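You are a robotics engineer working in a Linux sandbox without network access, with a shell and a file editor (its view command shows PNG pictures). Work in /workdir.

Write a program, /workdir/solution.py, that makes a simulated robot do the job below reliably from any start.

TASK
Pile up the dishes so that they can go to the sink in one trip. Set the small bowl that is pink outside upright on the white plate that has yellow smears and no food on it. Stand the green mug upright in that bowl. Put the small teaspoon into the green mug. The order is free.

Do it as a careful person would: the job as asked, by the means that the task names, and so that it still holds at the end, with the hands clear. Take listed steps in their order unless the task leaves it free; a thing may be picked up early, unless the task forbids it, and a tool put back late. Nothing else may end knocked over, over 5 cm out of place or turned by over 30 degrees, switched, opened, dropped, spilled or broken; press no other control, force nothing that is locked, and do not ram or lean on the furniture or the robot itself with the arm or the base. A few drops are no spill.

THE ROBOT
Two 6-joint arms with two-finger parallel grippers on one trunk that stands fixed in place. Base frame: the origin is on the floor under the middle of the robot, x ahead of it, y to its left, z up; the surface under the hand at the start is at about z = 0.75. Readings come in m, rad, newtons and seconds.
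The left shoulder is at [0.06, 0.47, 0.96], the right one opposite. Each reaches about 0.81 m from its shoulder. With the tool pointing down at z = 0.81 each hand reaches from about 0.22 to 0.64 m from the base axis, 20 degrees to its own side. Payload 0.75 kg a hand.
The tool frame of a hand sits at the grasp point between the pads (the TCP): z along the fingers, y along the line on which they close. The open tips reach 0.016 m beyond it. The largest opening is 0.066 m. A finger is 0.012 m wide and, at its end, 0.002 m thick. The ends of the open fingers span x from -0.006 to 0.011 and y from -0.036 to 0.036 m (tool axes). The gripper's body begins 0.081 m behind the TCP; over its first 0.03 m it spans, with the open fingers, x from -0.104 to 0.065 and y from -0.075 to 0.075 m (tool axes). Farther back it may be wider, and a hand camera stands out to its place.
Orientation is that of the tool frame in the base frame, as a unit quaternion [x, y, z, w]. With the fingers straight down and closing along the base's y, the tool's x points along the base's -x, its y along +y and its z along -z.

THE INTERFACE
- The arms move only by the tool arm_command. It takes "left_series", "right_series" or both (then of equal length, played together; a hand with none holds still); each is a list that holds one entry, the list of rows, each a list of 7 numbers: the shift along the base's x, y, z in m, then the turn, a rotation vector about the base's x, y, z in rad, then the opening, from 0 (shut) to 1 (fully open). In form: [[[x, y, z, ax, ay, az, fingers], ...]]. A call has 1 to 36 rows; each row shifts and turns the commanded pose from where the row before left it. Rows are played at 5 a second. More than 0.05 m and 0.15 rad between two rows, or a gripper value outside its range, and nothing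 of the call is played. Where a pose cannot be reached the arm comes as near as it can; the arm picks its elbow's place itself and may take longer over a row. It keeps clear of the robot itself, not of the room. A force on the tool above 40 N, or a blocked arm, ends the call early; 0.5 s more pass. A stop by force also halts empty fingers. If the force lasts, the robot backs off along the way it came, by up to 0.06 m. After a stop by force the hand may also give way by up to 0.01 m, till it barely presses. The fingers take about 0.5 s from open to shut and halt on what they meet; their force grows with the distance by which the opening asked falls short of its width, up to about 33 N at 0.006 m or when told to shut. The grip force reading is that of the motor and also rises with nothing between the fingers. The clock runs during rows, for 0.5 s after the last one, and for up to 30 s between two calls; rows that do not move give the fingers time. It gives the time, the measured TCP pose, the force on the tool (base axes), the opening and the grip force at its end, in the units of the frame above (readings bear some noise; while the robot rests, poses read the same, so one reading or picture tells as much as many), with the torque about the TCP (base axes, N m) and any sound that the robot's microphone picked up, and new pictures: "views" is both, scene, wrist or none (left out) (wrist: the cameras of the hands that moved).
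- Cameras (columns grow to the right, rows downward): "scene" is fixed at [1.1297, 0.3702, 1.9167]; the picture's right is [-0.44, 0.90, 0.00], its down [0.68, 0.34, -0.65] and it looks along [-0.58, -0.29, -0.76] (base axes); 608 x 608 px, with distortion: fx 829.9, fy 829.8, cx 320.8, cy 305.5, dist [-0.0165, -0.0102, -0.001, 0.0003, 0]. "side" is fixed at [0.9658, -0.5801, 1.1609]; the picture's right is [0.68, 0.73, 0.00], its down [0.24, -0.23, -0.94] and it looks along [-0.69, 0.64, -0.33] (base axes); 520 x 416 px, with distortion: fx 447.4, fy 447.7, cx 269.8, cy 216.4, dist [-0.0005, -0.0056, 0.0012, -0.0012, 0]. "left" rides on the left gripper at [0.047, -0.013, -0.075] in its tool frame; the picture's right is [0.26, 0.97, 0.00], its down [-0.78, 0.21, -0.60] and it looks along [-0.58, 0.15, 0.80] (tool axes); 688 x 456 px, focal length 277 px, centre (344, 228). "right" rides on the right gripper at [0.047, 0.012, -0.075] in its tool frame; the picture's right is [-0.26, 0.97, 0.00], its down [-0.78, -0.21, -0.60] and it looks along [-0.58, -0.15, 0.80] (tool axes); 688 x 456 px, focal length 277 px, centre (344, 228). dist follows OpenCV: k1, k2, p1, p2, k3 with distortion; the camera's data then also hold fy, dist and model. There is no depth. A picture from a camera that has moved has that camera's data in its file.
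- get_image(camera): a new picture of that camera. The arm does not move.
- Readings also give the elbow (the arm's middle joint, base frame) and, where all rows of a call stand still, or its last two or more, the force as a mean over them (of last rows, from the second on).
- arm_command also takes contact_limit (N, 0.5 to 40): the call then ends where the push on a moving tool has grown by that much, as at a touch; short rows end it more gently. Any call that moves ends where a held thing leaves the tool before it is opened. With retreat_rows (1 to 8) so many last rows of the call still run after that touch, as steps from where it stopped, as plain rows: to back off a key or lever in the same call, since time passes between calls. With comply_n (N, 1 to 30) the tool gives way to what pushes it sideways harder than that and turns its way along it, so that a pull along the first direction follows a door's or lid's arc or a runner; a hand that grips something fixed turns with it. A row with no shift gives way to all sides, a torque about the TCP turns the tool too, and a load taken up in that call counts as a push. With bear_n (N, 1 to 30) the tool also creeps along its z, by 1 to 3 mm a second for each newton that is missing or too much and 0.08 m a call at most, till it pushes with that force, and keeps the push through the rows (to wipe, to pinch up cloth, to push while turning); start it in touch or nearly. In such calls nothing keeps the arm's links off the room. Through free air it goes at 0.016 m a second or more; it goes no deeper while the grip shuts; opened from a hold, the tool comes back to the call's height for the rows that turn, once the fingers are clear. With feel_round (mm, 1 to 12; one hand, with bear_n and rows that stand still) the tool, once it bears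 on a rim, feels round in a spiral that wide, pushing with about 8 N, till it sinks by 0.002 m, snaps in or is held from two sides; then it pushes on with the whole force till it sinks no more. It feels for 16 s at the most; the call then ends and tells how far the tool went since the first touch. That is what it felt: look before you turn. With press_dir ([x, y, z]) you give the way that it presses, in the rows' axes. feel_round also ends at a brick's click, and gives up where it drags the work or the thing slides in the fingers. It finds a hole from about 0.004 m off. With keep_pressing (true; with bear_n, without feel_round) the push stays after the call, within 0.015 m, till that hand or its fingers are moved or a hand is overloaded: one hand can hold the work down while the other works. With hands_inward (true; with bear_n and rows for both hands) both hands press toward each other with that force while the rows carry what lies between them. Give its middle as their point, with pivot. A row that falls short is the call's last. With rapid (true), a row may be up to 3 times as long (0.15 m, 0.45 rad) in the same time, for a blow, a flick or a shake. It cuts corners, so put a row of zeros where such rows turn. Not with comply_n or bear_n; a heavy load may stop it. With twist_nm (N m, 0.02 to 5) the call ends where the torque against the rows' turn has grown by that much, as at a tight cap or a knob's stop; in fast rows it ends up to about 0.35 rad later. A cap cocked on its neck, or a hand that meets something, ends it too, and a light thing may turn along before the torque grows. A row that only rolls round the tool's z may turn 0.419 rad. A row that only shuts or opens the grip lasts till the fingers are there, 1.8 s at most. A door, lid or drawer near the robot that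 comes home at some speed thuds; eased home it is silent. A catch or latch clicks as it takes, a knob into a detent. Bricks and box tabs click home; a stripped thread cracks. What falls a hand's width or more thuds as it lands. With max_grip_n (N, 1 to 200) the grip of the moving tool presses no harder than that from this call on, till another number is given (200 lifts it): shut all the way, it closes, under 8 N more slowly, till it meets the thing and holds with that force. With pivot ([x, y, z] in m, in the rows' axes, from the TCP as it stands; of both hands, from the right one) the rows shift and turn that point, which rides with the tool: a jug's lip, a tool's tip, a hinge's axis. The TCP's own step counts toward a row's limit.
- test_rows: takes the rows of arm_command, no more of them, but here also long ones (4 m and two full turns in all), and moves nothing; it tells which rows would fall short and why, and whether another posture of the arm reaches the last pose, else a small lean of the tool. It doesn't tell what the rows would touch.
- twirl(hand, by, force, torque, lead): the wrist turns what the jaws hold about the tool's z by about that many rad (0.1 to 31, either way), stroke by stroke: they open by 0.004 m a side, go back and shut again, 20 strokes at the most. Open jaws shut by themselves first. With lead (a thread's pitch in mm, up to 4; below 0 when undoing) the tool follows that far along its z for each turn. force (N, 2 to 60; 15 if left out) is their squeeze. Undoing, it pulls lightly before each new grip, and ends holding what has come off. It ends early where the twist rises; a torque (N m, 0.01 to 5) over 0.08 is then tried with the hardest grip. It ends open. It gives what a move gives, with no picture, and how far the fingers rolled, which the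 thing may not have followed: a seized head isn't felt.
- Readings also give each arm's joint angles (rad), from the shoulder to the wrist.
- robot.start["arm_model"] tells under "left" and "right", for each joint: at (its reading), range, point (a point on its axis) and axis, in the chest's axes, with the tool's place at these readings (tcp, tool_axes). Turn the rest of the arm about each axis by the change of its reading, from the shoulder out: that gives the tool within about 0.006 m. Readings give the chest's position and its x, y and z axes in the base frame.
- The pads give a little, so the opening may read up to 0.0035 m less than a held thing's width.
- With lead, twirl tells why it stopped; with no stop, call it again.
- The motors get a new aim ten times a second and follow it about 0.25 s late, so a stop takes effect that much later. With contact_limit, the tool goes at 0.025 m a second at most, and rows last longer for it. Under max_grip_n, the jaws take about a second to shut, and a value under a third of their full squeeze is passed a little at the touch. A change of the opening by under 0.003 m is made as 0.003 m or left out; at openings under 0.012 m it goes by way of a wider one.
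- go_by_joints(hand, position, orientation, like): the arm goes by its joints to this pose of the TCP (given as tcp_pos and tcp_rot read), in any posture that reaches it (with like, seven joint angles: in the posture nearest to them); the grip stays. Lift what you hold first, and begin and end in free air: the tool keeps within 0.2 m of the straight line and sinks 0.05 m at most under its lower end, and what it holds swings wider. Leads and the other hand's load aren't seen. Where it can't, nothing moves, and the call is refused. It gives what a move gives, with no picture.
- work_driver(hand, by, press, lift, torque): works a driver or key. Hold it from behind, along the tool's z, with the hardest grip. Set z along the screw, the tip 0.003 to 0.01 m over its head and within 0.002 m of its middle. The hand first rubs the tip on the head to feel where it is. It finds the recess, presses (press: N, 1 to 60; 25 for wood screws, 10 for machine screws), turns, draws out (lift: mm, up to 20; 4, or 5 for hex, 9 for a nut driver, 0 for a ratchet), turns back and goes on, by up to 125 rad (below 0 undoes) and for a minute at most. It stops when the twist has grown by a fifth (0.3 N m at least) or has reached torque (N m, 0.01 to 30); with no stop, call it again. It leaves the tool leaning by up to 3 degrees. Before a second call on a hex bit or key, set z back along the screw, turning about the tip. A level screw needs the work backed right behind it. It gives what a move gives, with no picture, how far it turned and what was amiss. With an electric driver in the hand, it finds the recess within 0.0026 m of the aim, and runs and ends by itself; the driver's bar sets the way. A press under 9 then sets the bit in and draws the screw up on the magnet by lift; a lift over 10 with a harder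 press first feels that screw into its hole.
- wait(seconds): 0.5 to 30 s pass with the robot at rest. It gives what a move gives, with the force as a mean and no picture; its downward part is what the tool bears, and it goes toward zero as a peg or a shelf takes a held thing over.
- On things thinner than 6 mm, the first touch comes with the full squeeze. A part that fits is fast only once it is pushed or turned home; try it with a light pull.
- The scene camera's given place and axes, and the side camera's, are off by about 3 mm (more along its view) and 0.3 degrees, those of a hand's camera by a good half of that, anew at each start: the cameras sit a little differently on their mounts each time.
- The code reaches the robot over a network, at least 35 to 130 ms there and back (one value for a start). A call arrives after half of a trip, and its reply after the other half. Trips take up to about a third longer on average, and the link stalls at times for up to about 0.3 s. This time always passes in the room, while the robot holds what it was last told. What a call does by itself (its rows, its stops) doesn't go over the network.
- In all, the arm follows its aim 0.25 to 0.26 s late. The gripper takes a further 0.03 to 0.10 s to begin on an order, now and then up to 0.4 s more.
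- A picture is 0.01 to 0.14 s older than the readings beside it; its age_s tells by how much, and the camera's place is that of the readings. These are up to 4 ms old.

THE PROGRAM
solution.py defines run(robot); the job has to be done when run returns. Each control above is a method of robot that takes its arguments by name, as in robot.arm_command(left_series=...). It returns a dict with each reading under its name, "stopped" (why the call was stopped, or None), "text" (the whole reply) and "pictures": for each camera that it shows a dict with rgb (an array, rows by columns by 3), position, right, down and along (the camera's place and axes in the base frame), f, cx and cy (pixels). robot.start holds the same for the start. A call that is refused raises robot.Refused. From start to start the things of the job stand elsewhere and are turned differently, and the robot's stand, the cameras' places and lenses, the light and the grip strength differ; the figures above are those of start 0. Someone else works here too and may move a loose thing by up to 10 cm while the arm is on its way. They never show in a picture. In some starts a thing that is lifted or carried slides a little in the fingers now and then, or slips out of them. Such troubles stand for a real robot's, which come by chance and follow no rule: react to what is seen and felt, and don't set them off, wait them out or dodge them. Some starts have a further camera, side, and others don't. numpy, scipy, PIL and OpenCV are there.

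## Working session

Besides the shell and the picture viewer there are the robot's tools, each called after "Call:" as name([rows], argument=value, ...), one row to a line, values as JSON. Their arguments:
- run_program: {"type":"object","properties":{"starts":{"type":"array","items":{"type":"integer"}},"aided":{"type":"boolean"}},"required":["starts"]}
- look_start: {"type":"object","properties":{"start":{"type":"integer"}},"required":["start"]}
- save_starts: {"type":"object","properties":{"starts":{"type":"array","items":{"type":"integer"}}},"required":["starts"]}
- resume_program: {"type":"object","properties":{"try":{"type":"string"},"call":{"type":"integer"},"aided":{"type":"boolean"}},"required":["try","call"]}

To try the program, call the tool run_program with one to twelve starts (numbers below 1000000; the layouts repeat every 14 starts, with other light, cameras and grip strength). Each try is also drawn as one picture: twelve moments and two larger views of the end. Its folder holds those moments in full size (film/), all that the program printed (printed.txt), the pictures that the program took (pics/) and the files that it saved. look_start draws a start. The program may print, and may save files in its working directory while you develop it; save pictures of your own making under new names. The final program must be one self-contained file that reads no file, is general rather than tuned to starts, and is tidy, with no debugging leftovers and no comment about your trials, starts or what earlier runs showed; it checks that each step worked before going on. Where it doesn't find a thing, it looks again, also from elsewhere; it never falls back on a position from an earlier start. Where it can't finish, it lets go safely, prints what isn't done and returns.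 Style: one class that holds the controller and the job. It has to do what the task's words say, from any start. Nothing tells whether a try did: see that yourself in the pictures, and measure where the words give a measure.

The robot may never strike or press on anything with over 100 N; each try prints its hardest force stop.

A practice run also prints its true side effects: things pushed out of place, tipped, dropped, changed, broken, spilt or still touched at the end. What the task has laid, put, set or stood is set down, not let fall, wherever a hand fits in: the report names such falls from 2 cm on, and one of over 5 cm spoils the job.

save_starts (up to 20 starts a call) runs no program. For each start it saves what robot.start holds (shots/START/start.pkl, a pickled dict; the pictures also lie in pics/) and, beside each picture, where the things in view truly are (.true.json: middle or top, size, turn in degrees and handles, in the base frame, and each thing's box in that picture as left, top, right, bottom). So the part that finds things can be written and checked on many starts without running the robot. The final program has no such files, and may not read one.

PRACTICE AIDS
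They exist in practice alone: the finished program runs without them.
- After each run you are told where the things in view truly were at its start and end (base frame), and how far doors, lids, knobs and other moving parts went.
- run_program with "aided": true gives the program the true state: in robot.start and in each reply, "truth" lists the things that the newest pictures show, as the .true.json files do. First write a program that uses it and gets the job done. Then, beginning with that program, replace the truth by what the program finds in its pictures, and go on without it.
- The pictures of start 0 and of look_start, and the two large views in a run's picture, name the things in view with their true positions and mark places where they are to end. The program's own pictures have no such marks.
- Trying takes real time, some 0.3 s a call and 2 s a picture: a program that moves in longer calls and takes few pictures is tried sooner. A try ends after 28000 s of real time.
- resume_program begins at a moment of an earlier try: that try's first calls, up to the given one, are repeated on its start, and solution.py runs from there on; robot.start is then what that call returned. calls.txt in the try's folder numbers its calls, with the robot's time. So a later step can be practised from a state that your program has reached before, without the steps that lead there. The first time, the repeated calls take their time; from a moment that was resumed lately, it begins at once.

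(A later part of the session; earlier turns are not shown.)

```bash
cd /workdir && sed -n 1,330p src/d_job.py
```

```text
# ------------------------------------------------------------------- the job

class DishPiler:
    """Sees the dishes, moves the arms and does the job.

    A step that does not go as expected raises RuntimeError; the hand then lets
    go safely and the job goes on from a fresh look at the table.
    """

    def __init__(self, robot):
        self.robot = robot
        self.joints, self.gap = {}, {}
        self.take_readings(robot.start)
        self.sliding = {hand: np.zeros(6) for hand in HANDS}
        self.beyond = {hand: lead(self.joints[hand], self.sliding[hand]) for hand in HANDS}
        self.opening = {hand: 1.0 for hand in HANDS}
        # Where each tool truly is beside its reading, how sure that is, and in which posture it was found.
        self.error = {hand: np.r_[-0.006 * UP, 0.0, 0.0, 0.0] for hand in HANDS}
        self.doubt = {hand: np.diag(np.square([0.008] * 3 + [0.04] * 3)) for hand in HANDS}
        self.checked_at = dict(self.joints)
        self.checks = {hand: [(self.joints[hand], self.error[hand], self.doubt[hand])] for hand in HANDS}
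        self.casts = {}
        self.things = {}
        self.backdrop, self.bare_table, self.clutter, self.jugs = None, None, OWN_BODY, None
        self.handle_votes = np.zeros((2, 72))
        self.held, self.tried, self.way_out = None, [], UP
        self.spoon_put = False
        self.spoon_found, self.false_spoons = None, []
        self.vain_searches, self.reseatings = 0, 0

    # ---- motion

    def take_readings(self, reply):
        """Note the six joints that move, in the axes of `forward`, and the fingers' gap."""
        for hand, side in zip(HANDS, (-1, 1)):
            angles = np.delete(reply[hand + '_joint angles'], 2)
            self.joints[hand] = angles * (side, 1, 1, side, 1, side)
            self.gap[hand] = reply[hand + '_finger_gap']

    def tool(self, hand):
        """Where the tool truly is."""
        return nudged(forward(hand, self.joints[hand]), self.error[hand])

    def solve(self, hand, tools):
        """The joint angles at which the tool truly is at these poses."""
        return inverse(hand, nudged(tools, -self.error[hand]))

    def send(self, hand, moves, openings=None):
        """Play rows. False if they were cut short by a force."""
        rows = np.c_[moves, np.full(len(moves), self.opening[hand]) if openings is None else openings]
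        for part in np.array_split(rows, (len(rows) + 35) // 36):
            reply = self.robot.arm_command(**{hand + '_series': [part.tolist()]})
            self.take_readings(reply)
            if reply['stopped']:
                self.beyond[hand] = np.zeros(6)
                if 'force' in reply['stopped']:
                    return False
                raise RuntimeError(f'the {hand} arm was stopped: {reply["stopped"]}')
        return True

    def set_gap(self, hand, gap, sink=0.0):
        """Open or shut the fingers gently, while the tool sinks by the given depth."""
        self.opening[hand] = gap / FULL_GAP
        for depth in (sink, sink / 2, 0.0):
            moves = np.outer((0.5, 0.5, 0.0, 0.0, 0.0), np.r_[-depth * UP, 0.0, 0.0, 0.0])
            openings = np.linspace(min(self.gap[hand] / FULL_GAP, 1.0), self.opening[hand], 5)[[1, 2, 3, 4, 4]]
            if self.send(hand, moves, openings):
                return
        raise RuntimeError(f'the {hand} fingers are held up')

    def follow(self, hand, path, speed):
        """Go along a joint path, with the aim ahead of the joints by their sag and friction."""
        path = np.vstack([self.joints[hand], path])
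        heavy = self.held and self.held.name in ROUND and stretch(path[0]) > 0 and path[:, 1].min() < path[0, 1] - 0.005
        legs = stair(hand, path) if heavy else [path]
        for _ in range(6):
            path = np.concatenate([paced(hand, leg, speed) for leg in legs])
            sliding = [self.sliding[hand]]
            for step in np.diff(path, axis=0):
                sliding.append(np.clip(sliding[-1] + step / 0.002, -1, 1))
            beyond = np.vstack([self.beyond[hand], lead(path, np.array(sliding))[1:]])
            self.sliding[hand], self.beyond[hand] = sliding[-1], beyond[-1]
            aims = forward(hand, path + beyond)
            moves = np.c_[np.diff(aims[:, :3, 3], axis=0), turn_between(aims[:-1], aims[1:])]
            pieces = np.maximum(np.linalg.norm(moves[:, :3], axis=1) / 0.048,
                                np.linalg.norm(moves[:, 3:], axis=1) / 0.145).astype(int) + 1
            if self.send(hand, np.repeat(moves / pieces[:, None], pieces, axis=0)):
                return
            # Only in a stretched arm can such a force be mere friction.
            if self.joints[hand][2] > STRETCHED_ELBOW:
                break
            reached = np.linalg.norm(path[:-1] - self.joints[hand], axis=1).argmin()
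            legs = stair(hand, np.vstack([self.joints[hand], path[reached + 1:]]))
        raise RuntimeError(f'the {hand} arm is held up')

    def settle(self, hand, goal, tolerance=0.003):
        """Make up for what the soft joints have fallen short of a goal."""
        tolerance += 0.003 * stretch(self.joints[hand])
        for _ in range(3):
            tool = self.tool(hand)
            if max(np.linalg.norm((goal - tool)[:3, 3]), 0.12 * angle_between(tool, goal)) < tolerance:
                return
            errors = self.solve(hand, goal) - self.joints[hand]
            self.follow(hand, self.joints[hand] + errors * (np.abs(errors) > 0.002), 0.015)

    def smooth(self, path):
        """Whether a joint path has no jump and keeps within the arm's limits, or at least heads back into them."""
        strains = strain(path)
        return (strains[-1] < MOST_STRAIN and strains.max() <= max(MOST_STRAIN, strains[0])
                and np.abs(np.diff(path, axis=0)).max() < 0.6)

    def glide(self, hand, goal, speed=0.015, tolerance=0.003):
        """Move the tool along a straight line."""
        path = self.solve(hand, straight(self.tool(hand), goal))
        if not self.smooth(path):
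            raise RuntimeError(f'the {hand} arm cannot go straight there')
        self.follow(hand, path, speed)
        self.settle(hand, goal, tolerance)

    def travel(self, hand, goal):
        """Swing to a posture, raised by the shoulder over all that stands on the table."""
        path = np.linspace(self.joints[hand], goal, 40)
        points = np.r_[BODY, FINGERS]
        obstacles = np.r_[self.obstacles()[1:], TABLE_TOP]
        if self.held:
            points = np.r_[points, placed(self.held.pose, underside(self.held.name))]
        else:
            obstacles[-1, 3] += 0.1
        tools = forward(hand, path)
        far = (np.linalg.norm(tools[:, :3, 3] - tools[[0, -1], None, :3, 3], axis=-1).max(1) > 0.05).any()
        lifted = path.copy()
        for _ in range(4 * far):
            tools = nudged(forward(hand, lifted), self.error[hand])
            rises = ramped(rise_over(placed(tools, points), obstacles, 0.04), tools[:, :3, 3])
            lifted[:, 1] -= rises / np.maximum(np.linalg.norm((tools[:, :3, 3] - SHOULDER[hand])[:, :2], axis=1), 0.3)
        self.follow(hand, np.vstack([lifted, goal]), 0.02 if self.held else 0.04)

    def swing(self, hand, goal):
        """Travel to a tool pose, going by the check of the hand that was made in the most similar posture."""
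        joints = self.solve(hand, goal)
        checks = self.checks[hand][1:] or self.checks[hand]
        nearest = min(checks, key=lambda check: np.linalg.norm((check[0] - joints) * (1, 1, 1, 1, 1, 0.2)))
        self.checked_at[hand], self.error[hand], self.doubt[hand] = nearest
        joints = self.solve(hand, goal)
        if strain(joints) > MOST_STRAIN:
            raise RuntimeError(f'the {hand} arm does not reach that far')
        self.travel(hand, joints)

    def park(self, hand):
        if np.abs(self.joints[hand] - PARKED).max() > 0.1:
            self.travel(hand, PARKED)

    def land(self, hand, expected, beyond):
        """Lower the tool in short steps till it is borne, or is `beyond` the height at which it should be.
        The push that builds up is taken off again. Gives how far above that height the tool ends."""
        heights = [self.tool(hand)[2, 3]]
        while heights[-1] > expected - beyond:
            self.follow(hand, self.solve(hand, shifted(self.tool(hand), -0.004 * UP)), 0.01)
            heights.append(self.tool(hand)[2, 3])
            steps = 2 if heights[-1] < expected + 0.007 else 4
            if len(heights) > steps and (sunk := heights[-1 - steps] - heights[-1]) < 0.0015 * steps:
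                self.send(hand, np.r_[(0.004 * steps - sunk) * UP, 0.0, 0.0, 0.0][None])
                break
        return heights[-1] - expected

    # ---- seeing

    def snap(self, camera):
        picture = self.robot.get_image(camera=camera)['pictures'][camera]
        view = make_view(picture, self.casts.get(camera), camera in HANDS)
        self.casts[camera] = view.cast
        if camera in HANDS:
            view.mount = np.linalg.inv(forward(camera, self.joints[camera])) @ view.camera
            view.camera = self.tool(camera) @ view.mount
        return view

    def standing(self):
        """The round things that are not in the hand, uppermost first."""
        return {name: self.things[name] for name in ('mug', 'bowl', 'plate')
                if name in self.things and not (self.held and self.held.name == name)}

    def stacked(self, name):
        """Whether a thing is on or in its support at all."""
        support = self.standing().get(SUPPORT.get(name))
        if support is None or name not in self.things:
            return False
        return apart(self.things[name], middle_of(SUPPORT[name], support)) < ON_TOP

    def seated(self, name):
        """Whether this is the mug and it stands in the bowl, where it can rock."""
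        return name == 'mug' and self.stacked(name) and not toppled(name, self.things[name])

    def uncovered(self, view, name):
        """A view without what stands or is held in front of a round thing."""
        order = ['mug', 'bowl', 'plate']
        if self.seated(name):
            view = within_bowl(view, self.things['bowl'])
        if self.held and self.held.name in order:
            order.insert(0, order.pop(order.index(self.held.name)))
        return behind(view, {other: self.things[other] for other in order[:order.index(name)] if other in self.things})

    def freedom(self, name, spread):
        """Spreads of a standing thing's pose; a mug in the bowl may lean."""
        if lies_flat(self.things[name]):
            return np.array([spread, spread, 1e-5, 1e-5, 1e-5, 0.05])
        if toppled(name, self.things[name]):
            return np.array([0.004, 0.004, 0.004, 0.08, 0.08, 0.08])
        if self.seated(name):
            return np.array([0.002, 0.002, 0.001, 0.04, 0.04, 1e-5])
        return np.array([spread, spread, 1e-5, 1e-5, 1e-5, 1e-5])

    def relocate(self, view, name, area, least):
        """Search an area for a round thing and note its place; False if it does not show there."""
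        view = self.uncovered(view, name)
        found = [frame for frame, score in find_round(view, name, area) if score > least]
        if name == 'plate':
            # The bowl hides the smears once it is on the plate.
            bowl = self.standing().get('bowl')
            found = [frame for frame in found
                     if bowl is not None and apart(frame, bowl) < ON_TOP or smeared(view, frame)]
        if not found:
            return False
        known = self.things.get(name, found[0])
        self.things[name] = found[0] @ pose(rotation=about('z', yaw_of(known) - yaw_of(found[0])))
        if name == 'mug' and apart(known, found[0]) > (0.08 if self.stacked(name) else 0.01):
            self.handle_votes[:] = 0.0
        return True

    def seated_mug(self, *views):
        """How the mug leans in the bowl, where it can only rock about its middle,
        and whether the views clearly favour that over the pose noted so far."""
        noted = self.things['mug']
        seat = pose(self.things['bowl'][:3, 3] + ROUND['bowl'].floor * UP, about('z', yaw_of(noted))) @ MUG_SEAT
        views = [self.uncovered(view, 'mug') for view in views]
        # Leaning away from its handle, the mug sinks and its foot slides toward the bowl's middle.
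        ways = np.array([np.r_[0.017 * seat[:3, 0] - 0.025 * UP, -seat[:3, 1]], np.r_[0.0, 0.0, 0.0, seat[:3, 0]]])
        prior = np.diag(np.square([0.002, 0.002, 0.001, 1e-5, 1e-5, 1e-5])) + 0.2 ** 2 * ways.T @ ways
        found = rocked(views, 'mug', seat, prior)
        scores = joint_evidence(views, 'mug', np.stack([found, noted]), 4)
        return found, scores[0] > max(scores[1] + 0.1, 0.45)

    def rest_on_support(self, view, name):
        """Slide a thing along the line of sight to the height of what it stands on, and fit it there."""
        if self.seated(name):
            self.things[name] = self.seated_mug(view)[0]
            return
        frame, height = self.things[name], TABLE + ROUND['plate'].floor * self.stacked(name)
        sight = view.camera[:3, 3] - frame[:3, 3]
        frame = shifted(frame, sight * (height - frame[2, 3]) / sight[2])
        self.things[name] = refined(self.uncovered(view, name), name, frame, self.freedom(name, 0.01))[0]

    def note_toppled(self, view, name):
        """Note a dish as leaning or lying if a view bears that out far better than its noted pose."""
        noted = merit(self.uncovered(view, name), name, self.things[name]) if name in self.things else 0.0
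        if noted > 0.85:
            return
        for frame, score in find_toppled(view if name == 'mug' else self.uncovered(view, name), name):
            propped = clearance(placed(frame, underside(name)) - UP, self.obstacles(name, 'spoon')) < 0
            if toppled(name, frame) and (lies_flat(frame) or propped) and score > max(noted + 0.3, 0.8):
                self.things[name] = frame
                self.handle_votes *= name != 'mug'
                return

    def refit_leaning(self, scene, wrist):
        """Fit the dishes that may lean to both views. How high a toppled one lies shows only in the two together."""
        for name, frame in self.standing().items():
            if self.seated(name):
                found, favoured = self.seated_mug(scene, wrist)
                self.things[name] = found if favoured else frame
            elif toppled(name, frame) and not lies_flat(frame):
                depth = np.r_[0.015 * unit(scene.camera[:3, 3] - frame[:3, 3]), 0.0, 0.0, 0.0]
                prior = np.diag(np.square([0.003] * 3 + [0.15] * 3)) + np.outer(depth, depth)
                self.things[name] = rocked([self.uncovered(view, name) for view in (scene, wrist)], name, frame, prior)

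    def note_handle(self, view):
        """Turn the mug's frame toward where the views so far show its handle.
        The handle sits nearer to the opening, and so it also tells the ends of a toppled mug apart."""
        ends = self.things['mug'] @ np.stack([np.eye(4), MUG_FLIP])
        votes = self.handle_votes + [handle_evidence(view, end) for end in ends]
        scores = smoothed(votes)
        if lies_flat(ends[0]):
            # The mug has rolled till its handle touches the table.
            scores -= 8 * np.abs((ends[:, None] @ pose(rotation=about('z', circle(72))))[..., 2, 0] + 0.44)
        end, best = divmod(scores[:1 + toppled('mug', ends[0])].argmax(), 72)
        self.handle_votes = np.stack([np.roll(votes[end], -best), np.roll(votes[1 - end], best)])
        self.things['mug'] = ends[end] @ pose(rotation=about('z', circle(72)[best]))

    def note_spoon(self, view, area, least=0.5):
        """Note the most spoon-like thing in an area that has not turned out to be something else."""
        for frame, score in find_spoons(behind(view, self.standing(), 4), area):
            fresh = all(np.abs(frame - false).max() > 0.15 or apart(frame, false) > 0.01 for false in self.false_spoons)
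            if score > least and fresh:
                self.things['spoon'] = self.spoon_found = frame
                return True
        return False

    def survey(self):
        """Find everything on the table with both arms out of the way."""
        for hand in HANDS:
            self.park(hand)
        if self.jugs is None:
            # The scene picture may end short of the tall things that stand right before the arms.
            self.jugs = np.concatenate([find_jugs(self.snap(hand)) for hand in HANDS])
        view = self.snap('scene')
        for name in ('mug', 'bowl', 'plate'):
            known = self.things.get(name)
            if known is not None and self.relocate(view, name, around(known, 0.04), 0.15):
                continue
            if not self.relocate(view, name, WORK_AREA, 0.2):
                self.things.pop(name, None)
        for name in reversed(self.standing()):
            self.rest_on_support(view, name)
        for name in ('mug', 'bowl'):
            self.note_toppled(view, name)
        if 'mug' in self.things:
            self.note_handle(view)

        clutter, self.bare_table = find_clutter(behind(view, self.standing(), 4))
        self.backdrop, self.clutter = view, np.r_[OWN_BODY, self.jugs, clutter]
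        known = self.things.pop('spoon', None)
        if not self.note_spoon(self.bare_table, SPOON_AREA) and known is not None and not self.spoon_put:
            self.note_spoon(self.bare_table, around(known, 0.07), 0.2)

    def track_moved(self, scene):
        """Find anew the standing things that the scene picture does not show in their places."""
        for name, frame in self.standing().items():
            if self.seated(name) or toppled(name, frame) or shows(self.uncovered(scene, name), name, frame):
                continue
```

```bash
cd /workdir && sed -n 331,630p src/d_job.py
```

```text
            if self.relocate(scene, name, around(frame, 0.13), 0.3):
                self.rest_on_support(scene, name)

    def slide_in_hand(self, wrist):
        """How the held dish has shifted in the fingers, as the hand's camera shows it, and the prior for that."""
        held = self.held
        upward = forward(held.hand, self.joints[held.hand])[2, :3]
        sinking = np.r_[-upward * (1, 0, 1) * SLIDE[held.name], 0.0, 0.0, 0.0]
        prior = np.diag(np.square([0.003, 0.002, 0.003, 0.08, 0.08, 0.05])) + np.outer(sinking, sinking)

        def score(slides, slack):
            return evidence(wrist, held.name, nudged(np.eye(4), slides) @ held.pose, slack, wrist.mount)

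        return searched(score, np.zeros(6), prior), prior

    def grown_doubt(self, hand):
        """The covariance of the hand's error, which grows with the way gone since the last check."""
        moved = np.abs(self.joints[hand] - self.checked_at[hand]).max()
        shift, twist = min(0.001 + 0.006 * moved, 0.006), min(0.01 + 0.03 * moved, 0.035)
        return self.doubt[hand] + np.diag(np.square([shift] * 3 + [twist] * 3))

    def sightings(self, views, names):
        """Which of these round things show at their noted poses in which of the views."""
        candidates = [(name, self.uncovered(view, name)) for view in views for name in names]
        return [(name, view) for name, view in candidates if shows(view, name, self.things[name], slack=4)]

    def look(self, hand):
        """Fit the hand's true pose, what it holds and what stands around to the scene picture
        and the hand's own. Gives both views and the names of the round things that they bear out."""
        scene, wrist = self.snap('scene'), self.snap(hand)
        read, error, doubt = forward(hand, self.joints[hand]), self.error[hand], self.grown_doubt(hand)
        held = self.held if self.held and self.held.name in ROUND else None

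        # First roughly, one unknown after the other.
        background = wrist
        if held:
            slide, in_hand = self.slide_in_hand(wrist)
            self.things[held.name] = nudged(read, error) @ nudged(np.eye(4), slide) @ held.pose
            background = behind(wrist, {held.name: self.things[held.name]}, 4)
        self.track_moved(scene)
        standing = self.standing()

        def agreement(errors, slack):
            cameras = nudged(read, errors) @ wrist.mount
            return sum(evidence(background, name, np.broadcast_to(frame, cameras.shape), slack, cameras)
                       for name, frame in standing.items())

        rough = searched(agreement, error, doubt)
        wrist.camera = background.camera = nudged(read, rough) @ wrist.mount
        self.refit_leaning(scene, background)
        standing = self.standing()
        if held:
            self.things[held.name] = nudged(read, rough) @ nudged(np.eye(4), slide) @ held.pose
        names = list(standing) + ([held.name] if held else [])
        seen = self.sightings((scene, wrist), names)

        # Then all together: six unknowns each for the hand, the standing things and the slide.
        def state(x):
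            tool = nudged(read, error + x[:6])
            frames = {name: nudged(frame, change)
                      for (name, frame), change in zip(standing.items(), x[6:].reshape(-1, 6))}
            if held:
                frames[held.name] = tool @ nudged(np.eye(4), x[-6:]) @ held.pose
            return frames, tool @ wrist.mount

        def drawn(x):
            frames, camera = state(x)
            return [(view, name, frames[name], camera if view.on_hand else view.camera) for name, view in seen]

        if seen:
            priors = [doubt] + [np.diag(self.freedom(name, 0.003) ** 2) for name in standing]
            information = np.linalg.inv(block_diag(*priors, *([in_hand] if held else [])))
            x = np.r_[rough - error, np.zeros(6 * len(standing)), slide if held else []]
            x, covariance = fit_outlines(drawn, x, information, (5, 4, 3, 2, 2))
            frames, wrist.camera = state(x)
            self.things.update(frames)
            if held:
                held.pose = nudged(np.eye(4), x[-6:]) @ held.pose
            # The hand's fit counts only if what ties the hand to the room still shows after it.
            ties = {name for name, view in self.sightings((scene, wrist), names) if view.on_hand == (name in standing)}
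            check = self.joints[hand], error + x[:6], covariance[:6, :6]
            if ties:
                self.checked_at[hand], self.error[hand], self.doubt[hand] = check
            if ties & set(standing):
                self.checks[hand].append(check)

        wrist.camera = self.tool(hand) @ wrist.mount
        seen = self.sightings((scene, wrist), names)
        for name, view in seen:
            if name == 'mug' and name in standing:
                self.note_handle(view)
        return SimpleNamespace(scene=scene, wrist=wrist, names={name for name, _ in seen})

    # ---- planning

    def obstacles(self, *leave_out):
        """All that stands around as cylinders, without what is held or named."""
        leave_out += (self.held.name,) if self.held else ()
        return np.concatenate([self.clutter] + [cylinders(name, frame) for name, frame in self.things.items()
                                                if name not in leave_out])

    def turn_costs(self, name, frames):
        """What speaks against the way a thing is turned in its support. The spoon should lean away from
        the mug's handle, so as not to rock the mug, and across the scene picture, so that a swing shows."""
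        costs = SIDE_ON_WEIGHT[name] * np.clip(1 - side_on(self.backdrop, frames) / 0.8, 0, 1) ** 2
        if name == 'spoon':
            costs += np.interp(unit(frames[:, :3, 0] * (1, 1, 0)) @ self.things['mug'][:3, 0], (0.15, 0.75), (1.5, 0.0))
        return costs * (frames[:, 2, 3] > TABLE + 0.018)

    def hold_costs(self, hand, name, frames, holds, most=1.0):
        """What it costs to hold a thing at each of these poses in each of these ways; inf where it can't be."""
        tools = frames[:, None] @ holds
        hanging = hangs(name, frames)[:, None]
        rise = 0.033 + HEADROOM[name] + 0.1 * hanging + 0.025 * (name == 'mug') * (frames[:, 2:3, 3] > TABLE + 0.015)
        stages = np.stack([tools, standing_off(tools, way_out(name, frames)[:, None]),
                           shifted(tools, rise[..., None] * UP)])
        joints = self.solve(hand, stages)
        strains = strain(joints).max(0)
        usable = (strains < most) & (np.ptp(joints, axis=0).max(-1) < 1.0)
        effort = 1.5 * strains ** 2 + 5 * stretch(joints).max(0) ** 2 + self.turn_costs(name, frames)[:, None]
        if name == 'spoon':
            usable &= ~hanging | (placed(holds, 0.016 * UP[None])[:, 0, 0] < -0.008)
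        else:
            on_table = ((frames[:, 2, 3] < TABLE + 0.003) | lies_flat(frames))[:, None]
            elbows = joints[..., 2] * most
            usable &= (elbows[0] > LIFTING_ELBOW) & (elbows.min(0) > STEERING_ELBOW) | on_table
            usable &= placed(tools, FINGERS[:4])[..., 2].min(-1) > TABLE + 0.018
            effort += 1.5 * stretch(self.solve(hand, steepened(stages[2], holds))) ** 2 * ~on_table
        costs = np.full(usable.shape, np.inf)
        tools = tools[usable]
        fingers = self.obstacles(name, 'plate') if name == 'bowl' else self.obstacles(name)
        room = np.minimum(clearance(placed(tools, BODY), np.r_[self.obstacles(name), TABLE_TOP]),
                          clearance(placed(tools, FINGERS), fingers) + (0.025 if hanging.any() else 0.008))
        risk = 3 * np.clip((0.04 - room) / 0.028, 0, 1) ** 2 + 1.5 * unseen(self.backdrop, placed(tools, BODY)).max(-1)
        costs[usable] = np.where(room > 0.012, effort[usable] + risk, np.inf)
        return costs, joints[0]

    def route(self, hand, name, hold, start, goal):
        """The joint path on which a thing is righted and carried to above its goal, or None.
        It stays low wherever it need not pass over another thing."""
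        swing = turn_between(start, goal)[2]
        share = np.linspace(0, 1, 30)
        way = start[:3, 3] + share[:, None] * (goal[:3, 3] - start[:3, 3])
        way[1:-1, 2] = way[:, 2].min()
        points = np.r_[underside(name), placed(hold, BODY)]
        obstacles = np.r_[self.obstacles(name) + (0.0, 0.0, 0.0, HEADROOM[name] - 0.022), TABLE_TOP]
        for angle in (swing, swing - 2 * np.pi * np.sign(swing)):
            turns = about('z', angle * (share - 1) + yaw_of(goal))
            leans = turn(np.outer(1 - share, turn_between(np.eye(3), turns[0].T @ start[:3, :3])))
            frames = pose(way, turns @ leans)
            heights = way[:, 2] + rise_over(placed(frames, points), obstacles, 0.022)
            frames[:, 2, 3] = ramped(heights, way[:, :2])
            path = self.solve(hand, frames @ hold)
            if self.smooth(path):
                return path
        return None

    def repeats(self, hand, tools):
        """How often this hand has already tried grasps like these."""
        return sum(np.exp(-(apart(tools, tried) / 0.04) ** 2 - (angle_between(tools, tried) / 0.5) ** 2)
                   for which, tried in self.tried if which == hand)

    def cheapest(self, way, name, goals, onward):
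        """The cheapest hand, grasp and goal with which a thing can be carried; `onward` is each goal's own cost."""
        takes, holds, risks = grasps(name)
        options = []
        for hand in HANDS:
            first, start = self.hold_costs(hand, name, self.things[name][None], takes)
            first = first[0] + risks * (1.0 if way == 'direct' else 0.5) + self.repeats(hand, self.things[name] @ takes)
            usable = np.argsort(first)[:min(np.isfinite(first).sum(), 40000 // len(goals))]
            second, end = self.hold_costs(hand, name, goals, holds[usable])
            total = first[usable] + second + onward[:, None] + 0.08 * np.square(end - start[:, usable])[..., 3:].sum(-1)
            for goal, hold in zip(*np.unravel_index(np.argsort(total, axis=None)[:60], total.shape)):
                options.append(SimpleNamespace(way=way, cost=total[goal, hold], hand=hand, goal=goals[goal],
                                               take=takes[usable[hold]], hold=holds[usable[hold]]))
        best = SimpleNamespace(cost=np.inf)
        for option in sorted(options, key=lambda option: option.cost):
            if option.cost >= best.cost:
                break
            if not hangs(name, option.goal):
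                gripped = self.things[name] @ option.take @ np.linalg.inv(option.hold)
                if (path := self.route(option.hand, name, option.hold, gripped, option.goal)) is None:
                    continue
                option.cost += 10 * (stretch(path).max() ** 2 - stretch(path[[0, -1]]).max() ** 2)
            best = min(best, option, key=lambda option: option.cost)
        return best

    def free_spots(self, name):
        """Poses on the table amid the dishes at which a thing can be left for another grasp, and what each costs."""
        frame, obstacles = self.things[name], self.obstacles(name)
        spots = on_level(((0.32, 0.6), (-0.3, 0.26)), 0.05)
        room = clearance(spots[:, None, :3, 3] - UP, obstacles)
        spots = spots[room >= min(0.095, room.max())]
        turns = circle(12 if name == 'spoon' or toppled(name, frame) else 4)
        spots = (spots[:, None] @ pose(rotation=about('z', turns))).reshape(-1, 4, 4)
        ways = np.linspace(frame[:3, 3], spots[:, :3, 3], 12, axis=1)
        over_others = np.clip(1 - clearance(ways - UP, obstacles) / 0.05, 0, 2)
        return spots, 3.0 * apart(spots, frame) + over_others + 0.1 * marks_under(self.backdrop, name, frame, spots)

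    def onward_costs(self, name, spots, goals):
        """What it would cost to bring a thing from each of these spots to its support."""
        takes, holds, risks = grasps(name)
        costs = np.full(len(spots), np.inf)
        for hand in HANDS:
            last = self.hold_costs(hand, name, goals, holds)[0].min(0) + risks
            usable = np.argsort(last)[:max(40, 4000 // len(spots))]
            costs = np.minimum(costs, (self.hold_costs(hand, name, spots, takes[usable])[0] + last[usable]).min(1))
        return costs

    def cheapest_push(self, goals):
        """The hand and tool path with which the lying mug is best pushed round to where it is easier to take."""
        frame, others = self.things['mug'], self.obstacles('mug')
        tips, moves = pushes(frame)
        mugs = moves @ frame
        onward = np.minimum(self.onward_costs('mug', mugs[:, -1], goals), 14 + 4 * mugs[:, -1, 0, 2])
        onward += 30 * np.maximum(middle_of('mug', mugs[:, -1])[:, 0, 3] - 0.54, 0.0)
        swept = clearance(placed(mugs, underside('mug')) - UP, others)
        onward[swept.min(1) < np.minimum(swept[:, 0] - 0.002, 0.015)] = np.inf
        side, lean, spin = grid(circle(12), (0.1, 0.35, 0.6, 0.85), circle(4)).T
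        turns = about('z', side) @ about('y', np.pi + lean) @ about('z', spin)
        tools = pose(tips[..., :3, 3], turns[:, None, None]) @ pose(-0.016 * UP)
        body = placed(tools, BODY)
        room = np.min([clearance(body, np.r_[others, TABLE_TOP]), clearance(placed(tools, FINGERS), others) + 0.008,
                       clearance(placed(np.linalg.inv(moves), body), cylinders('mug', frame))], (0, -1))
        # The fingers must not lean over the mug, or they would press on it.
        clear = (room > 0.015) & ((tools[..., :2, 2] * unit(mugs[..., :2, 0])).sum(-1).min(-1) > -0.3)
        options = []
        for hand in HANDS:
            joints = self.solve(hand, np.concatenate([shifted(tools[:, :, :1], 0.075 * UP), tools], 2))
            strains = strain(joints).max(-1)
            usable = clear & (strains < 1) & (np.abs(np.diff(joints, axis=2)).max((-2, -1)) < 0.5)
            costs = np.where(usable, 1.5 * strains ** 2 + 5 * stretch(joints).max(-1) ** 2 + onward, np.inf)
            best = np.unravel_index(costs.argmin(), costs.shape)
            options.append(SimpleNamespace(way='push', cost=8.0 + costs[best], hand=hand, tools=tools[best]))
        return min(options, key=lambda option: option.cost)

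    def plan(self, name, aside=False):
        """Which hand takes a thing how, and where it goes: directly to its support, or first to a free spot."""
        goals = resting_poses(name, self.things[SUPPORT[name]])
        options = [self.cheapest('direct', name, goals, np.full(len(goals), np.inf if aside else 0.0))]
        if options[0].cost > 4.0:
            spots, costs = self.free_spots(name)
            options.append(self.cheapest('relay', name, spots, 3.0 + costs + self.onward_costs(name, spots, goals)))
        if name == 'mug' and lies_flat(self.things[name]):
            options.append(self.cheapest_push(goals))
        best = min(options, key=lambda option: option.cost)
        if best.cost == np.inf:
            self.false_spoons += [self.spoon_found] * (name == 'spoon')
            raise RuntimeError(f'no hand can bring the {name} to the {SUPPORT[name]}')
        return best

    # ---- handling

    def approach(self, name, aside):
        """Bring open fingers just above a thing, following the thing if it has been moved."""
        for _ in range(4):
            plan, planned = self.plan(name, aside), self.things[name]
            hand = plan.hand
            self.park(HANDS[hand == 'left'])
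            if plan.way == 'push':
                return plan
            if name == 'spoon' and plan.way == 'direct':
                # Shut fingers will hide the mug, so the hand is checked against it now.
                self.opening[hand] = 1.0
                tool = shifted(plan.goal @ plan.hold, 0.13 * UP)
                camera_up = tool @ pose(rotation=about('z', np.pi * (tool[2, 0] < 0)))
                self.swing(hand, camera_up if strain(self.solve(hand, camera_up)) < 1.2 else tool)
                self.look(hand)
            skew = angle_between(plan.hold, plan.take)
            self.opening[hand] = max(OPEN_GAP[name], 0.03 / np.cos(skew)) / FULL_GAP
            self.way_out = way_out(name, planned)
            self.swing(hand, shifted(standing_off(planned @ plan.take, self.way_out), 0.015 * UP))
            for _ in range(4):
                self.sight(hand, name)
                if apart(self.things[name], planned) > 0.03 or angle_between(self.things[name], planned) > 0.3:
                    break
                above, tool = raised(self.things[name] @ plan.take, HOVER[name], self.way_out), self.tool(hand)
                if np.linalg.norm((above - tool)[:3, 3]) < 0.012 and angle_between(above, tool) < 0.1:
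                    return plan
                self.glide(hand, above, tolerance=0.005)
        raise RuntimeError(f'the {name} does not stay in its place')

    def sight(self, hand, name, height_known=False):
        """Make sure of a thing's place, as the hand's own camera sees it."""
        if name == 'spoon':
            view = behind(self.snap(hand), self.standing(), 4)
            spreads = (0.014, 0.012, 0.002 if height_known else 0.006, 0.06, 0.05, 0.07)
            spoon = fitted_spoon(view, levelled(self.things[name]), spreads)
            if spoon is not None:
                self.things[name] = spoon
                return
            self.false_spoons.append(self.spoon_found)
        elif name in self.look(hand).names:
            return
        raise RuntimeError(f'the {name} is not where it was')

    def reach(self, name, plan):
        """Bring the open fingers round a thing. For the spoon they feel for the table."""
        hand = plan.hand
        for _ in range(3):
```

```bash
cd /workdir && sed -n 631,920p src/d_job.py
```

```text
            grasp = self.things[name] @ plan.take
            self.glide(hand, raised(grasp, 0.018 if name == 'spoon' else 0.04, self.way_out), tolerance=0.004)
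            if name == 'spoon':
                self.land(hand, grasp[2, 3], 0.02)
                lowest = placed(self.tool(hand), TIPS * (1, self.gap[hand], 1))[:, 2].min()
                self.error[hand] = self.error[hand] + np.r_[(TABLE - lowest) * UP, 0.0, 0.0, 0.0]
            else:
                self.glide(hand, grasp, 0.01)
            self.sight(hand, name, height_known=True)
            tool = self.tool(hand)
            miss = (self.things[name] @ plan.take - tool)[:3, 3]
            if np.linalg.norm(miss) < 0.012 and abs(miss @ tool[:3, 1]) < 0.007:
                return
            self.glide(hand, raised(tool, HOVER[name], self.way_out), tolerance=0.02)
            if np.linalg.norm(miss) > 0.04:
                break
        raise RuntimeError(f'the fingers do not get round the {name}')

    def push(self, plan):
        """Swing the lying mug round with shut fingers."""
        hand, planned = plan.hand, self.things['mug']
        self.way_out, self.opening[hand] = UP, 0.5
        self.swing(hand, shifted(plan.tools[0], 0.075 * UP))
        self.sight(hand, 'mug')
        if apart(self.things['mug'], planned) > 0.015 or angle_between(self.things['mug'], planned) > 0.3:
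            raise RuntimeError('the mug does not lie as it seemed to')
        tools = shifted(plan.tools, (self.things['mug'] - planned)[:3, 3])
        self.set_gap(hand, 0.0)
        self.glide(hand, tools[0])
        self.follow(hand, self.solve(hand, tools[[*range(len(tools)), -2, -3]]), 0.01)
        self.glide(hand, shifted(self.tool(hand), 0.075 * UP), tolerance=0.02)

    def pick(self, name, plan):
        """Shut the fingers on a thing, lift it a little and see that it has come along."""
        hand = plan.hand
        # For the flat spoon the fingertips have to stay on the table as they shut.
        self.set_gap(hand, 0.0, (name == 'spoon') * (0.003 + abs(self.tool(hand)[2, 1]) * self.gap[hand] / 2))
        if not HOLDING_GAP < self.gap[hand] < WIDEST_HOLD[name]:
            raise RuntimeError(f'the fingers did not shut on the {name} as they should')
        # The pads centre and align the thing; within their plane it stays as it lay.
        tool = self.tool(hand)
        off = np.linalg.inv(tool) @ self.things[name] @ plan.take
        off = nudged(np.eye(4), np.r_[off[:3, 3], turn_between(np.eye(4), off)] * (1, 0, 1, 0, 1, 0))
        origin = self.things[name] @ plan.take @ np.linalg.inv(plan.hold)
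        if name in ROUND and self.joints[hand][2] < LIFTING_ELBOW and not self.stacked(name):
            # A dish that is too far out to be lifted is first slid nearer.
            inward = 0.04 * unit((SHOULDER[hand] - tool[:3, 3]) * (1, 1, 0))
            self.glide(hand, shifted(tool, inward), 0.03, 0.02)
            origin = shifted(origin, inward)
        taken = off @ np.linalg.inv(plan.hold)
        self.held = SimpleNamespace(hand=hand, name=name, pose=taken, taken=taken, overlap=overlap(name, plan.hold),
                                    origin=plan.goal if toppled(name, origin) else origin)
        self.glide(hand, shifted(self.tool(hand), 0.025 * UP), 0.01, 0.01)
        self.check_hold()

    def check_hold(self):
        """Look at the held thing, which may have slid in the fingers."""
        held = self.held
        if self.gap[held.hand] < HOLDING_GAP:
            raise RuntimeError(f'the {held.name} has slipped out of the fingers')
        seen = self.look(held.hand)
        tool = self.tool(held.hand)
        frame = tool @ held.pose
        if held.name == 'mug':
            held.pose = np.linalg.inv(tool) @ turned_to_handle(seen.scene, frame)
        elif hangs(held.name, frame) and clearance(placed(frame, SPOON[-1:]), self.obstacles()) > 0.005:
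            if (swung := swung_spoon(seen.scene, self.backdrop, tool, tool @ held.taken, frame)) is not None:
                held.pose = np.linalg.inv(tool) @ swung
        self.things[held.name] = tool @ held.pose
        return seen

    def held_badly(self):
        """Whether a dish has slid down to the fingertips."""
        held = self.held
        return held.name in ROUND and overlap(held.name, np.linalg.inv(held.pose)) < min(held.overlap - 0.008, 0.014)

    def carry(self, goals, height):
        """Bring the held thing to a height above the best of these poses, and give that pose's index."""
        hand, name, hold = self.held.hand, self.held.name, np.linalg.inv(self.held.pose)
        costs, joints = self.hold_costs(hand, name, goals, hold[None], HELD_STRAIN)
        costs = costs[:, 0] + 0.3 * np.square(joints[:, 0] - self.joints[hand])[:, 3:].sum(1)
        for best in [index for index in np.argsort(costs) if costs[index] < np.inf]:
            above = shifted(goals[best], height * UP)
            if hangs(name, above) or hangs(name, self.things[name]):
                self.swing(hand, above @ hold)
            elif (path := self.route(hand, name, hold, self.things[name], above)) is not None:
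                self.follow(hand, path, 0.02)
            else:
                continue
            self.settle(hand, above @ hold)
            return best
        raise RuntimeError(f'the {name} cannot be carried to its place')

    def deliver(self, spot=None):
        """Carry the held thing to its support, or else to a spot on the table, and set it down."""
        hand, name = self.held.hand, self.held.name
        support = SUPPORT[name] if spot is None else None

        def goals():
            return resting_poses(name, self.things[support]) if support else spot[None]

        hover = ROUND[support].height - ROUND[support].floor + HEADROOM[name] + 0.003 if support else 0.025
        best = self.carry(goals(), hover + 0.04 * (support == 'mug'))
        for _ in range(4):
            seen = self.check_hold()
            if support and support not in seen.names:
                raise RuntimeError(f'the {support} is not where it was')
            goal = goals()[best]
            above = shifted(goal, hover * UP) @ np.linalg.inv(self.held.pose)
            too_far = support and name in ROUND and self.solve(hand, above)[2] * HELD_STRAIN < STEERING_ELBOW
            if too_far or apart(self.things[name], goal) > 0.02 or angle_between(self.things[name], goal) > 0.25:
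                best = self.carry(goals(), hover)
            elif apart(self.things[name], goal) > 0.006 or self.things[name][2, 3] > goal[2, 3] + hover + 0.02:
                self.glide(hand, above)
            else:
                break
        else:
            raise RuntimeError(f'the {name} does not come to rest above its place')
        self.glide(hand, shifted(goal, 0.022 * UP) @ np.linalg.inv(self.held.pose), 0.012)
        self.check_hold()
        if apart(goals()[best], goal) > 0.015:
            raise RuntimeError(f'the {support} has moved')
        goal = goals()[best] @ np.linalg.inv(self.held.pose)
        self.glide(hand, shifted(goal, 0.01 * UP), 0.008)
        # A push through the spoon would rock the mug, so the spoon is let go just short of the floor.
        if self.land(hand, goal[2, 3] + 0.007 * (support == 'mug'), 0.0) > 0.015:
            raise RuntimeError(f'the {name} does not go down into its place')
        self.let_go(hand)
        self.spoon_put |= support == 'mug'

    def let_go(self, hand):
        """Open the fingers just enough and draw them up and away."""
        if self.held:
            self.things[self.held.name] = self.tool(hand) @ self.held.pose
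            self.way_out = way_out(self.held.name, self.things[self.held.name])
        self.held = None
        self.set_gap(hand, min(max(self.gap[hand] + 0.023, 0.03), FULL_GAP))
        self.glide(hand, raised(self.tool(hand), 0.05, self.way_out), 0.012, 0.02)

    def put_back(self, hand):
        """Set the held thing down where it was taken."""
        above = shifted(self.tool(hand), 0.03 * UP)
        if self.solve(hand, above)[2] > STEERING_ELBOW:
            self.glide(hand, above, tolerance=0.02)
        self.check_hold()
        self.deliver(self.held.origin)

    def put_down(self, hand):
        """Set the held thing down on whatever is below it."""
        tool = self.tool(hand)
        points = placed(tool @ self.held.pose, underside(self.held.name))
        free = 1.0 - rise_over(points - UP, np.r_[self.obstacles(), TABLE_TOP], 0.0)
        table = tool[2, 3] + TABLE - points[:, 2].min()
        if free > 0.015:
            self.follow(hand, self.solve(hand, shifted(tool, (0.01 - free) * UP)), 0.01)
        if table + self.land(hand, table, 0.0) > tool[2, 3] - free + 0.015:
            raise RuntimeError(f'the {self.held.name} does not go down')
        self.let_go(hand)

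    def back_off(self):
        """After a trouble: put what is still held back, or else straight down, and draw the hand away."""
        for hand in HANDS:
            if np.abs(self.joints[hand] - PARKED).max() < 0.1:
                continue
            for remedy in (self.put_back, self.put_back, self.put_down, self.put_down, self.let_go):
                with suppress(RuntimeError, self.robot.Refused):
                    self.send(hand, np.zeros((2, 6)))
                    (remedy if self.held and self.gap[hand] > HOLDING_GAP else self.let_go)(hand)
                    break

    # ---- the steps

    def vantage(self, target, distance):
        """Look down on a point with the camera of whichever hand gets there best."""
        yaw, tilt, short = grid(circle(24), np.radians([10, 20, 30, 40, 50]), (0.0, 0.18, 0.36)).T
        cameras = target + distance * (UP + short[:, None] * heading(yaw))
        tools = pose(cameras, about('z', yaw) @ about('y', np.pi + tilt)) @ pose(-CAMERA)
        room = clearance(placed(tools, np.r_[BODY, FINGERS]), self.obstacles())
        joints = {hand: self.solve(hand, tools) for hand in HANDS}
        costs = {hand: strain(angles) + 0.3 * stretch(angles) + (tilt - 0.45 - short) ** 2 + short + 9 * (room < 0.04)
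                 for hand, angles in joints.items()}
        hand = min(HANDS, key=lambda hand: costs[hand].min())
        if costs[hand].min() > 1.3:
            return None
        self.park(HANDS[hand == 'left'])
        self.opening[hand] = 1.0
        self.swing(hand, tools[costs[hand].argmin()])
        return self.look(hand)

    def search(self, name):
        """Look for a thing from above with the hands' cameras, from other places the second time.
        Faint likenesses of the spoon in the scene picture come first; the hand checks them as it draws near."""
        if name == 'spoon' and len(self.false_spoons) < 2 and self.note_spoon(self.bare_table, SPOON_AREA, 0.28):
            return
        offset = self.vain_searches * np.array([0.07, 0.1, 0.0])
        for target in shifted(on_level(((0.33, 0.6), (-0.3, 0.31)), 0.2), offset):
            seen, area = self.vantage(target[:3, 3], 0.32), around(target, 0.32)
            if seen and name == 'spoon' and self.note_spoon(seen.wrist, area):
                return
            if seen and name in ROUND and self.relocate(seen.wrist, name, area, 0.3):
                self.rest_on_support(seen.wrist, name)
                return
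        self.false_spoons = []
        self.vain_searches += 1
        raise RuntimeError(f'the {name} was not found')

    def sits(self, name):
        """Whether the bowl or the mug stands upright amid its support."""
        return (self.stacked(name) and apart(self.things[name], self.things[SUPPORT[name]]) < 0.022
                and tilt_of(self.things[name]) < 7.5 + 2 * self.reseatings)

    def peer_into_mug(self):
        """Whether the spoon shows in the mug from any of a few places above it."""
        for distance, aside in ((0.16, 0.0), (0.15, 0.025), (0.15, -0.025)):
            seen = self.vantage(self.things['mug'][:3, 3] + (0.0, aside, ROUND['mug'].height), distance)
            if seen and (spoon := spoon_in_mug(seen.wrist, self.things['mug'])) is not None:
                self.things['spoon'] = spoon
                return True
        return False

    def undone(self):
        """The things that are not in their places yet, in the order in which they are to be moved."""
        self.survey()
        for name in ('plate', 'bowl', 'mug'):
            if name not in self.things:
                self.search(name)
        left = [name for name in ('bowl', 'mug') if not self.sits(name)]
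        if 'bowl' not in left and self.stacked('mug') and (self.spoon_put or 'spoon' not in self.things):
            self.spoon_put = self.peer_into_mug()
        return left + ['spoon'] * bool(left or not self.spoon_put)

    def move(self, name):
        """Bring a thing to its place, or a step nearer to it."""
        aside = name == 'bowl' and (self.stacked('mug') or toppled('mug', self.things['mug']))
        if aside:
            name = 'mug'
        if name not in self.things:
            self.search(name)
        if toppled(name, self.things[name]) or name == 'mug' and self.handle_votes[0, 0] < 0.1:
            self.vantage(middle_of(name, self.things[name])[:3, 3], 0.25)
        reseating = name == 'mug' and self.stacked(name)
        self.reseatings += reseating
        plan = self.approach(name, aside)
        if plan.way == 'push':
            self.push(plan)
            return
        if reseating and self.spoon_put:
            self.things.pop('spoon', None)
        self.tried.append((plan.hand, self.things[name] @ plan.take))
        self.reach(name, plan)
        self.pick(name, plan)
        if self.held_badly() and self.held.origin[2, 3] < TABLE + 0.01:
            self.deliver(self.held.origin)
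        else:
            self.deliver(plan.goal if plan.way == 'relay' else None)

    def run(self):
        """Look, move the first thing that is not in its place, and so on till the pile is seen to be whole."""
        left = list(SUPPORT)
        for moves_left in range(MOST_MOVES, -1, -1):
            try:
                left = self.undone()
                if not left or not moves_left:
                    break
                self.move(left[0])
            except (RuntimeError, self.robot.Refused) as trouble:
                print('Trouble:', trouble)
                self.back_off()
                if self.vain_searches == 2:
                    break
        for hand in HANDS:
            with suppress(RuntimeError, self.robot.Refused):
                self.park(hand)
        for name in left:
            where = 'on' if name == 'bowl' else 'in'
            print(f'Not done: the {name} was not seen in its place {where} the {SUPPORT[name]}.')


def run(robot):
    DishPiler(robot).run()
```

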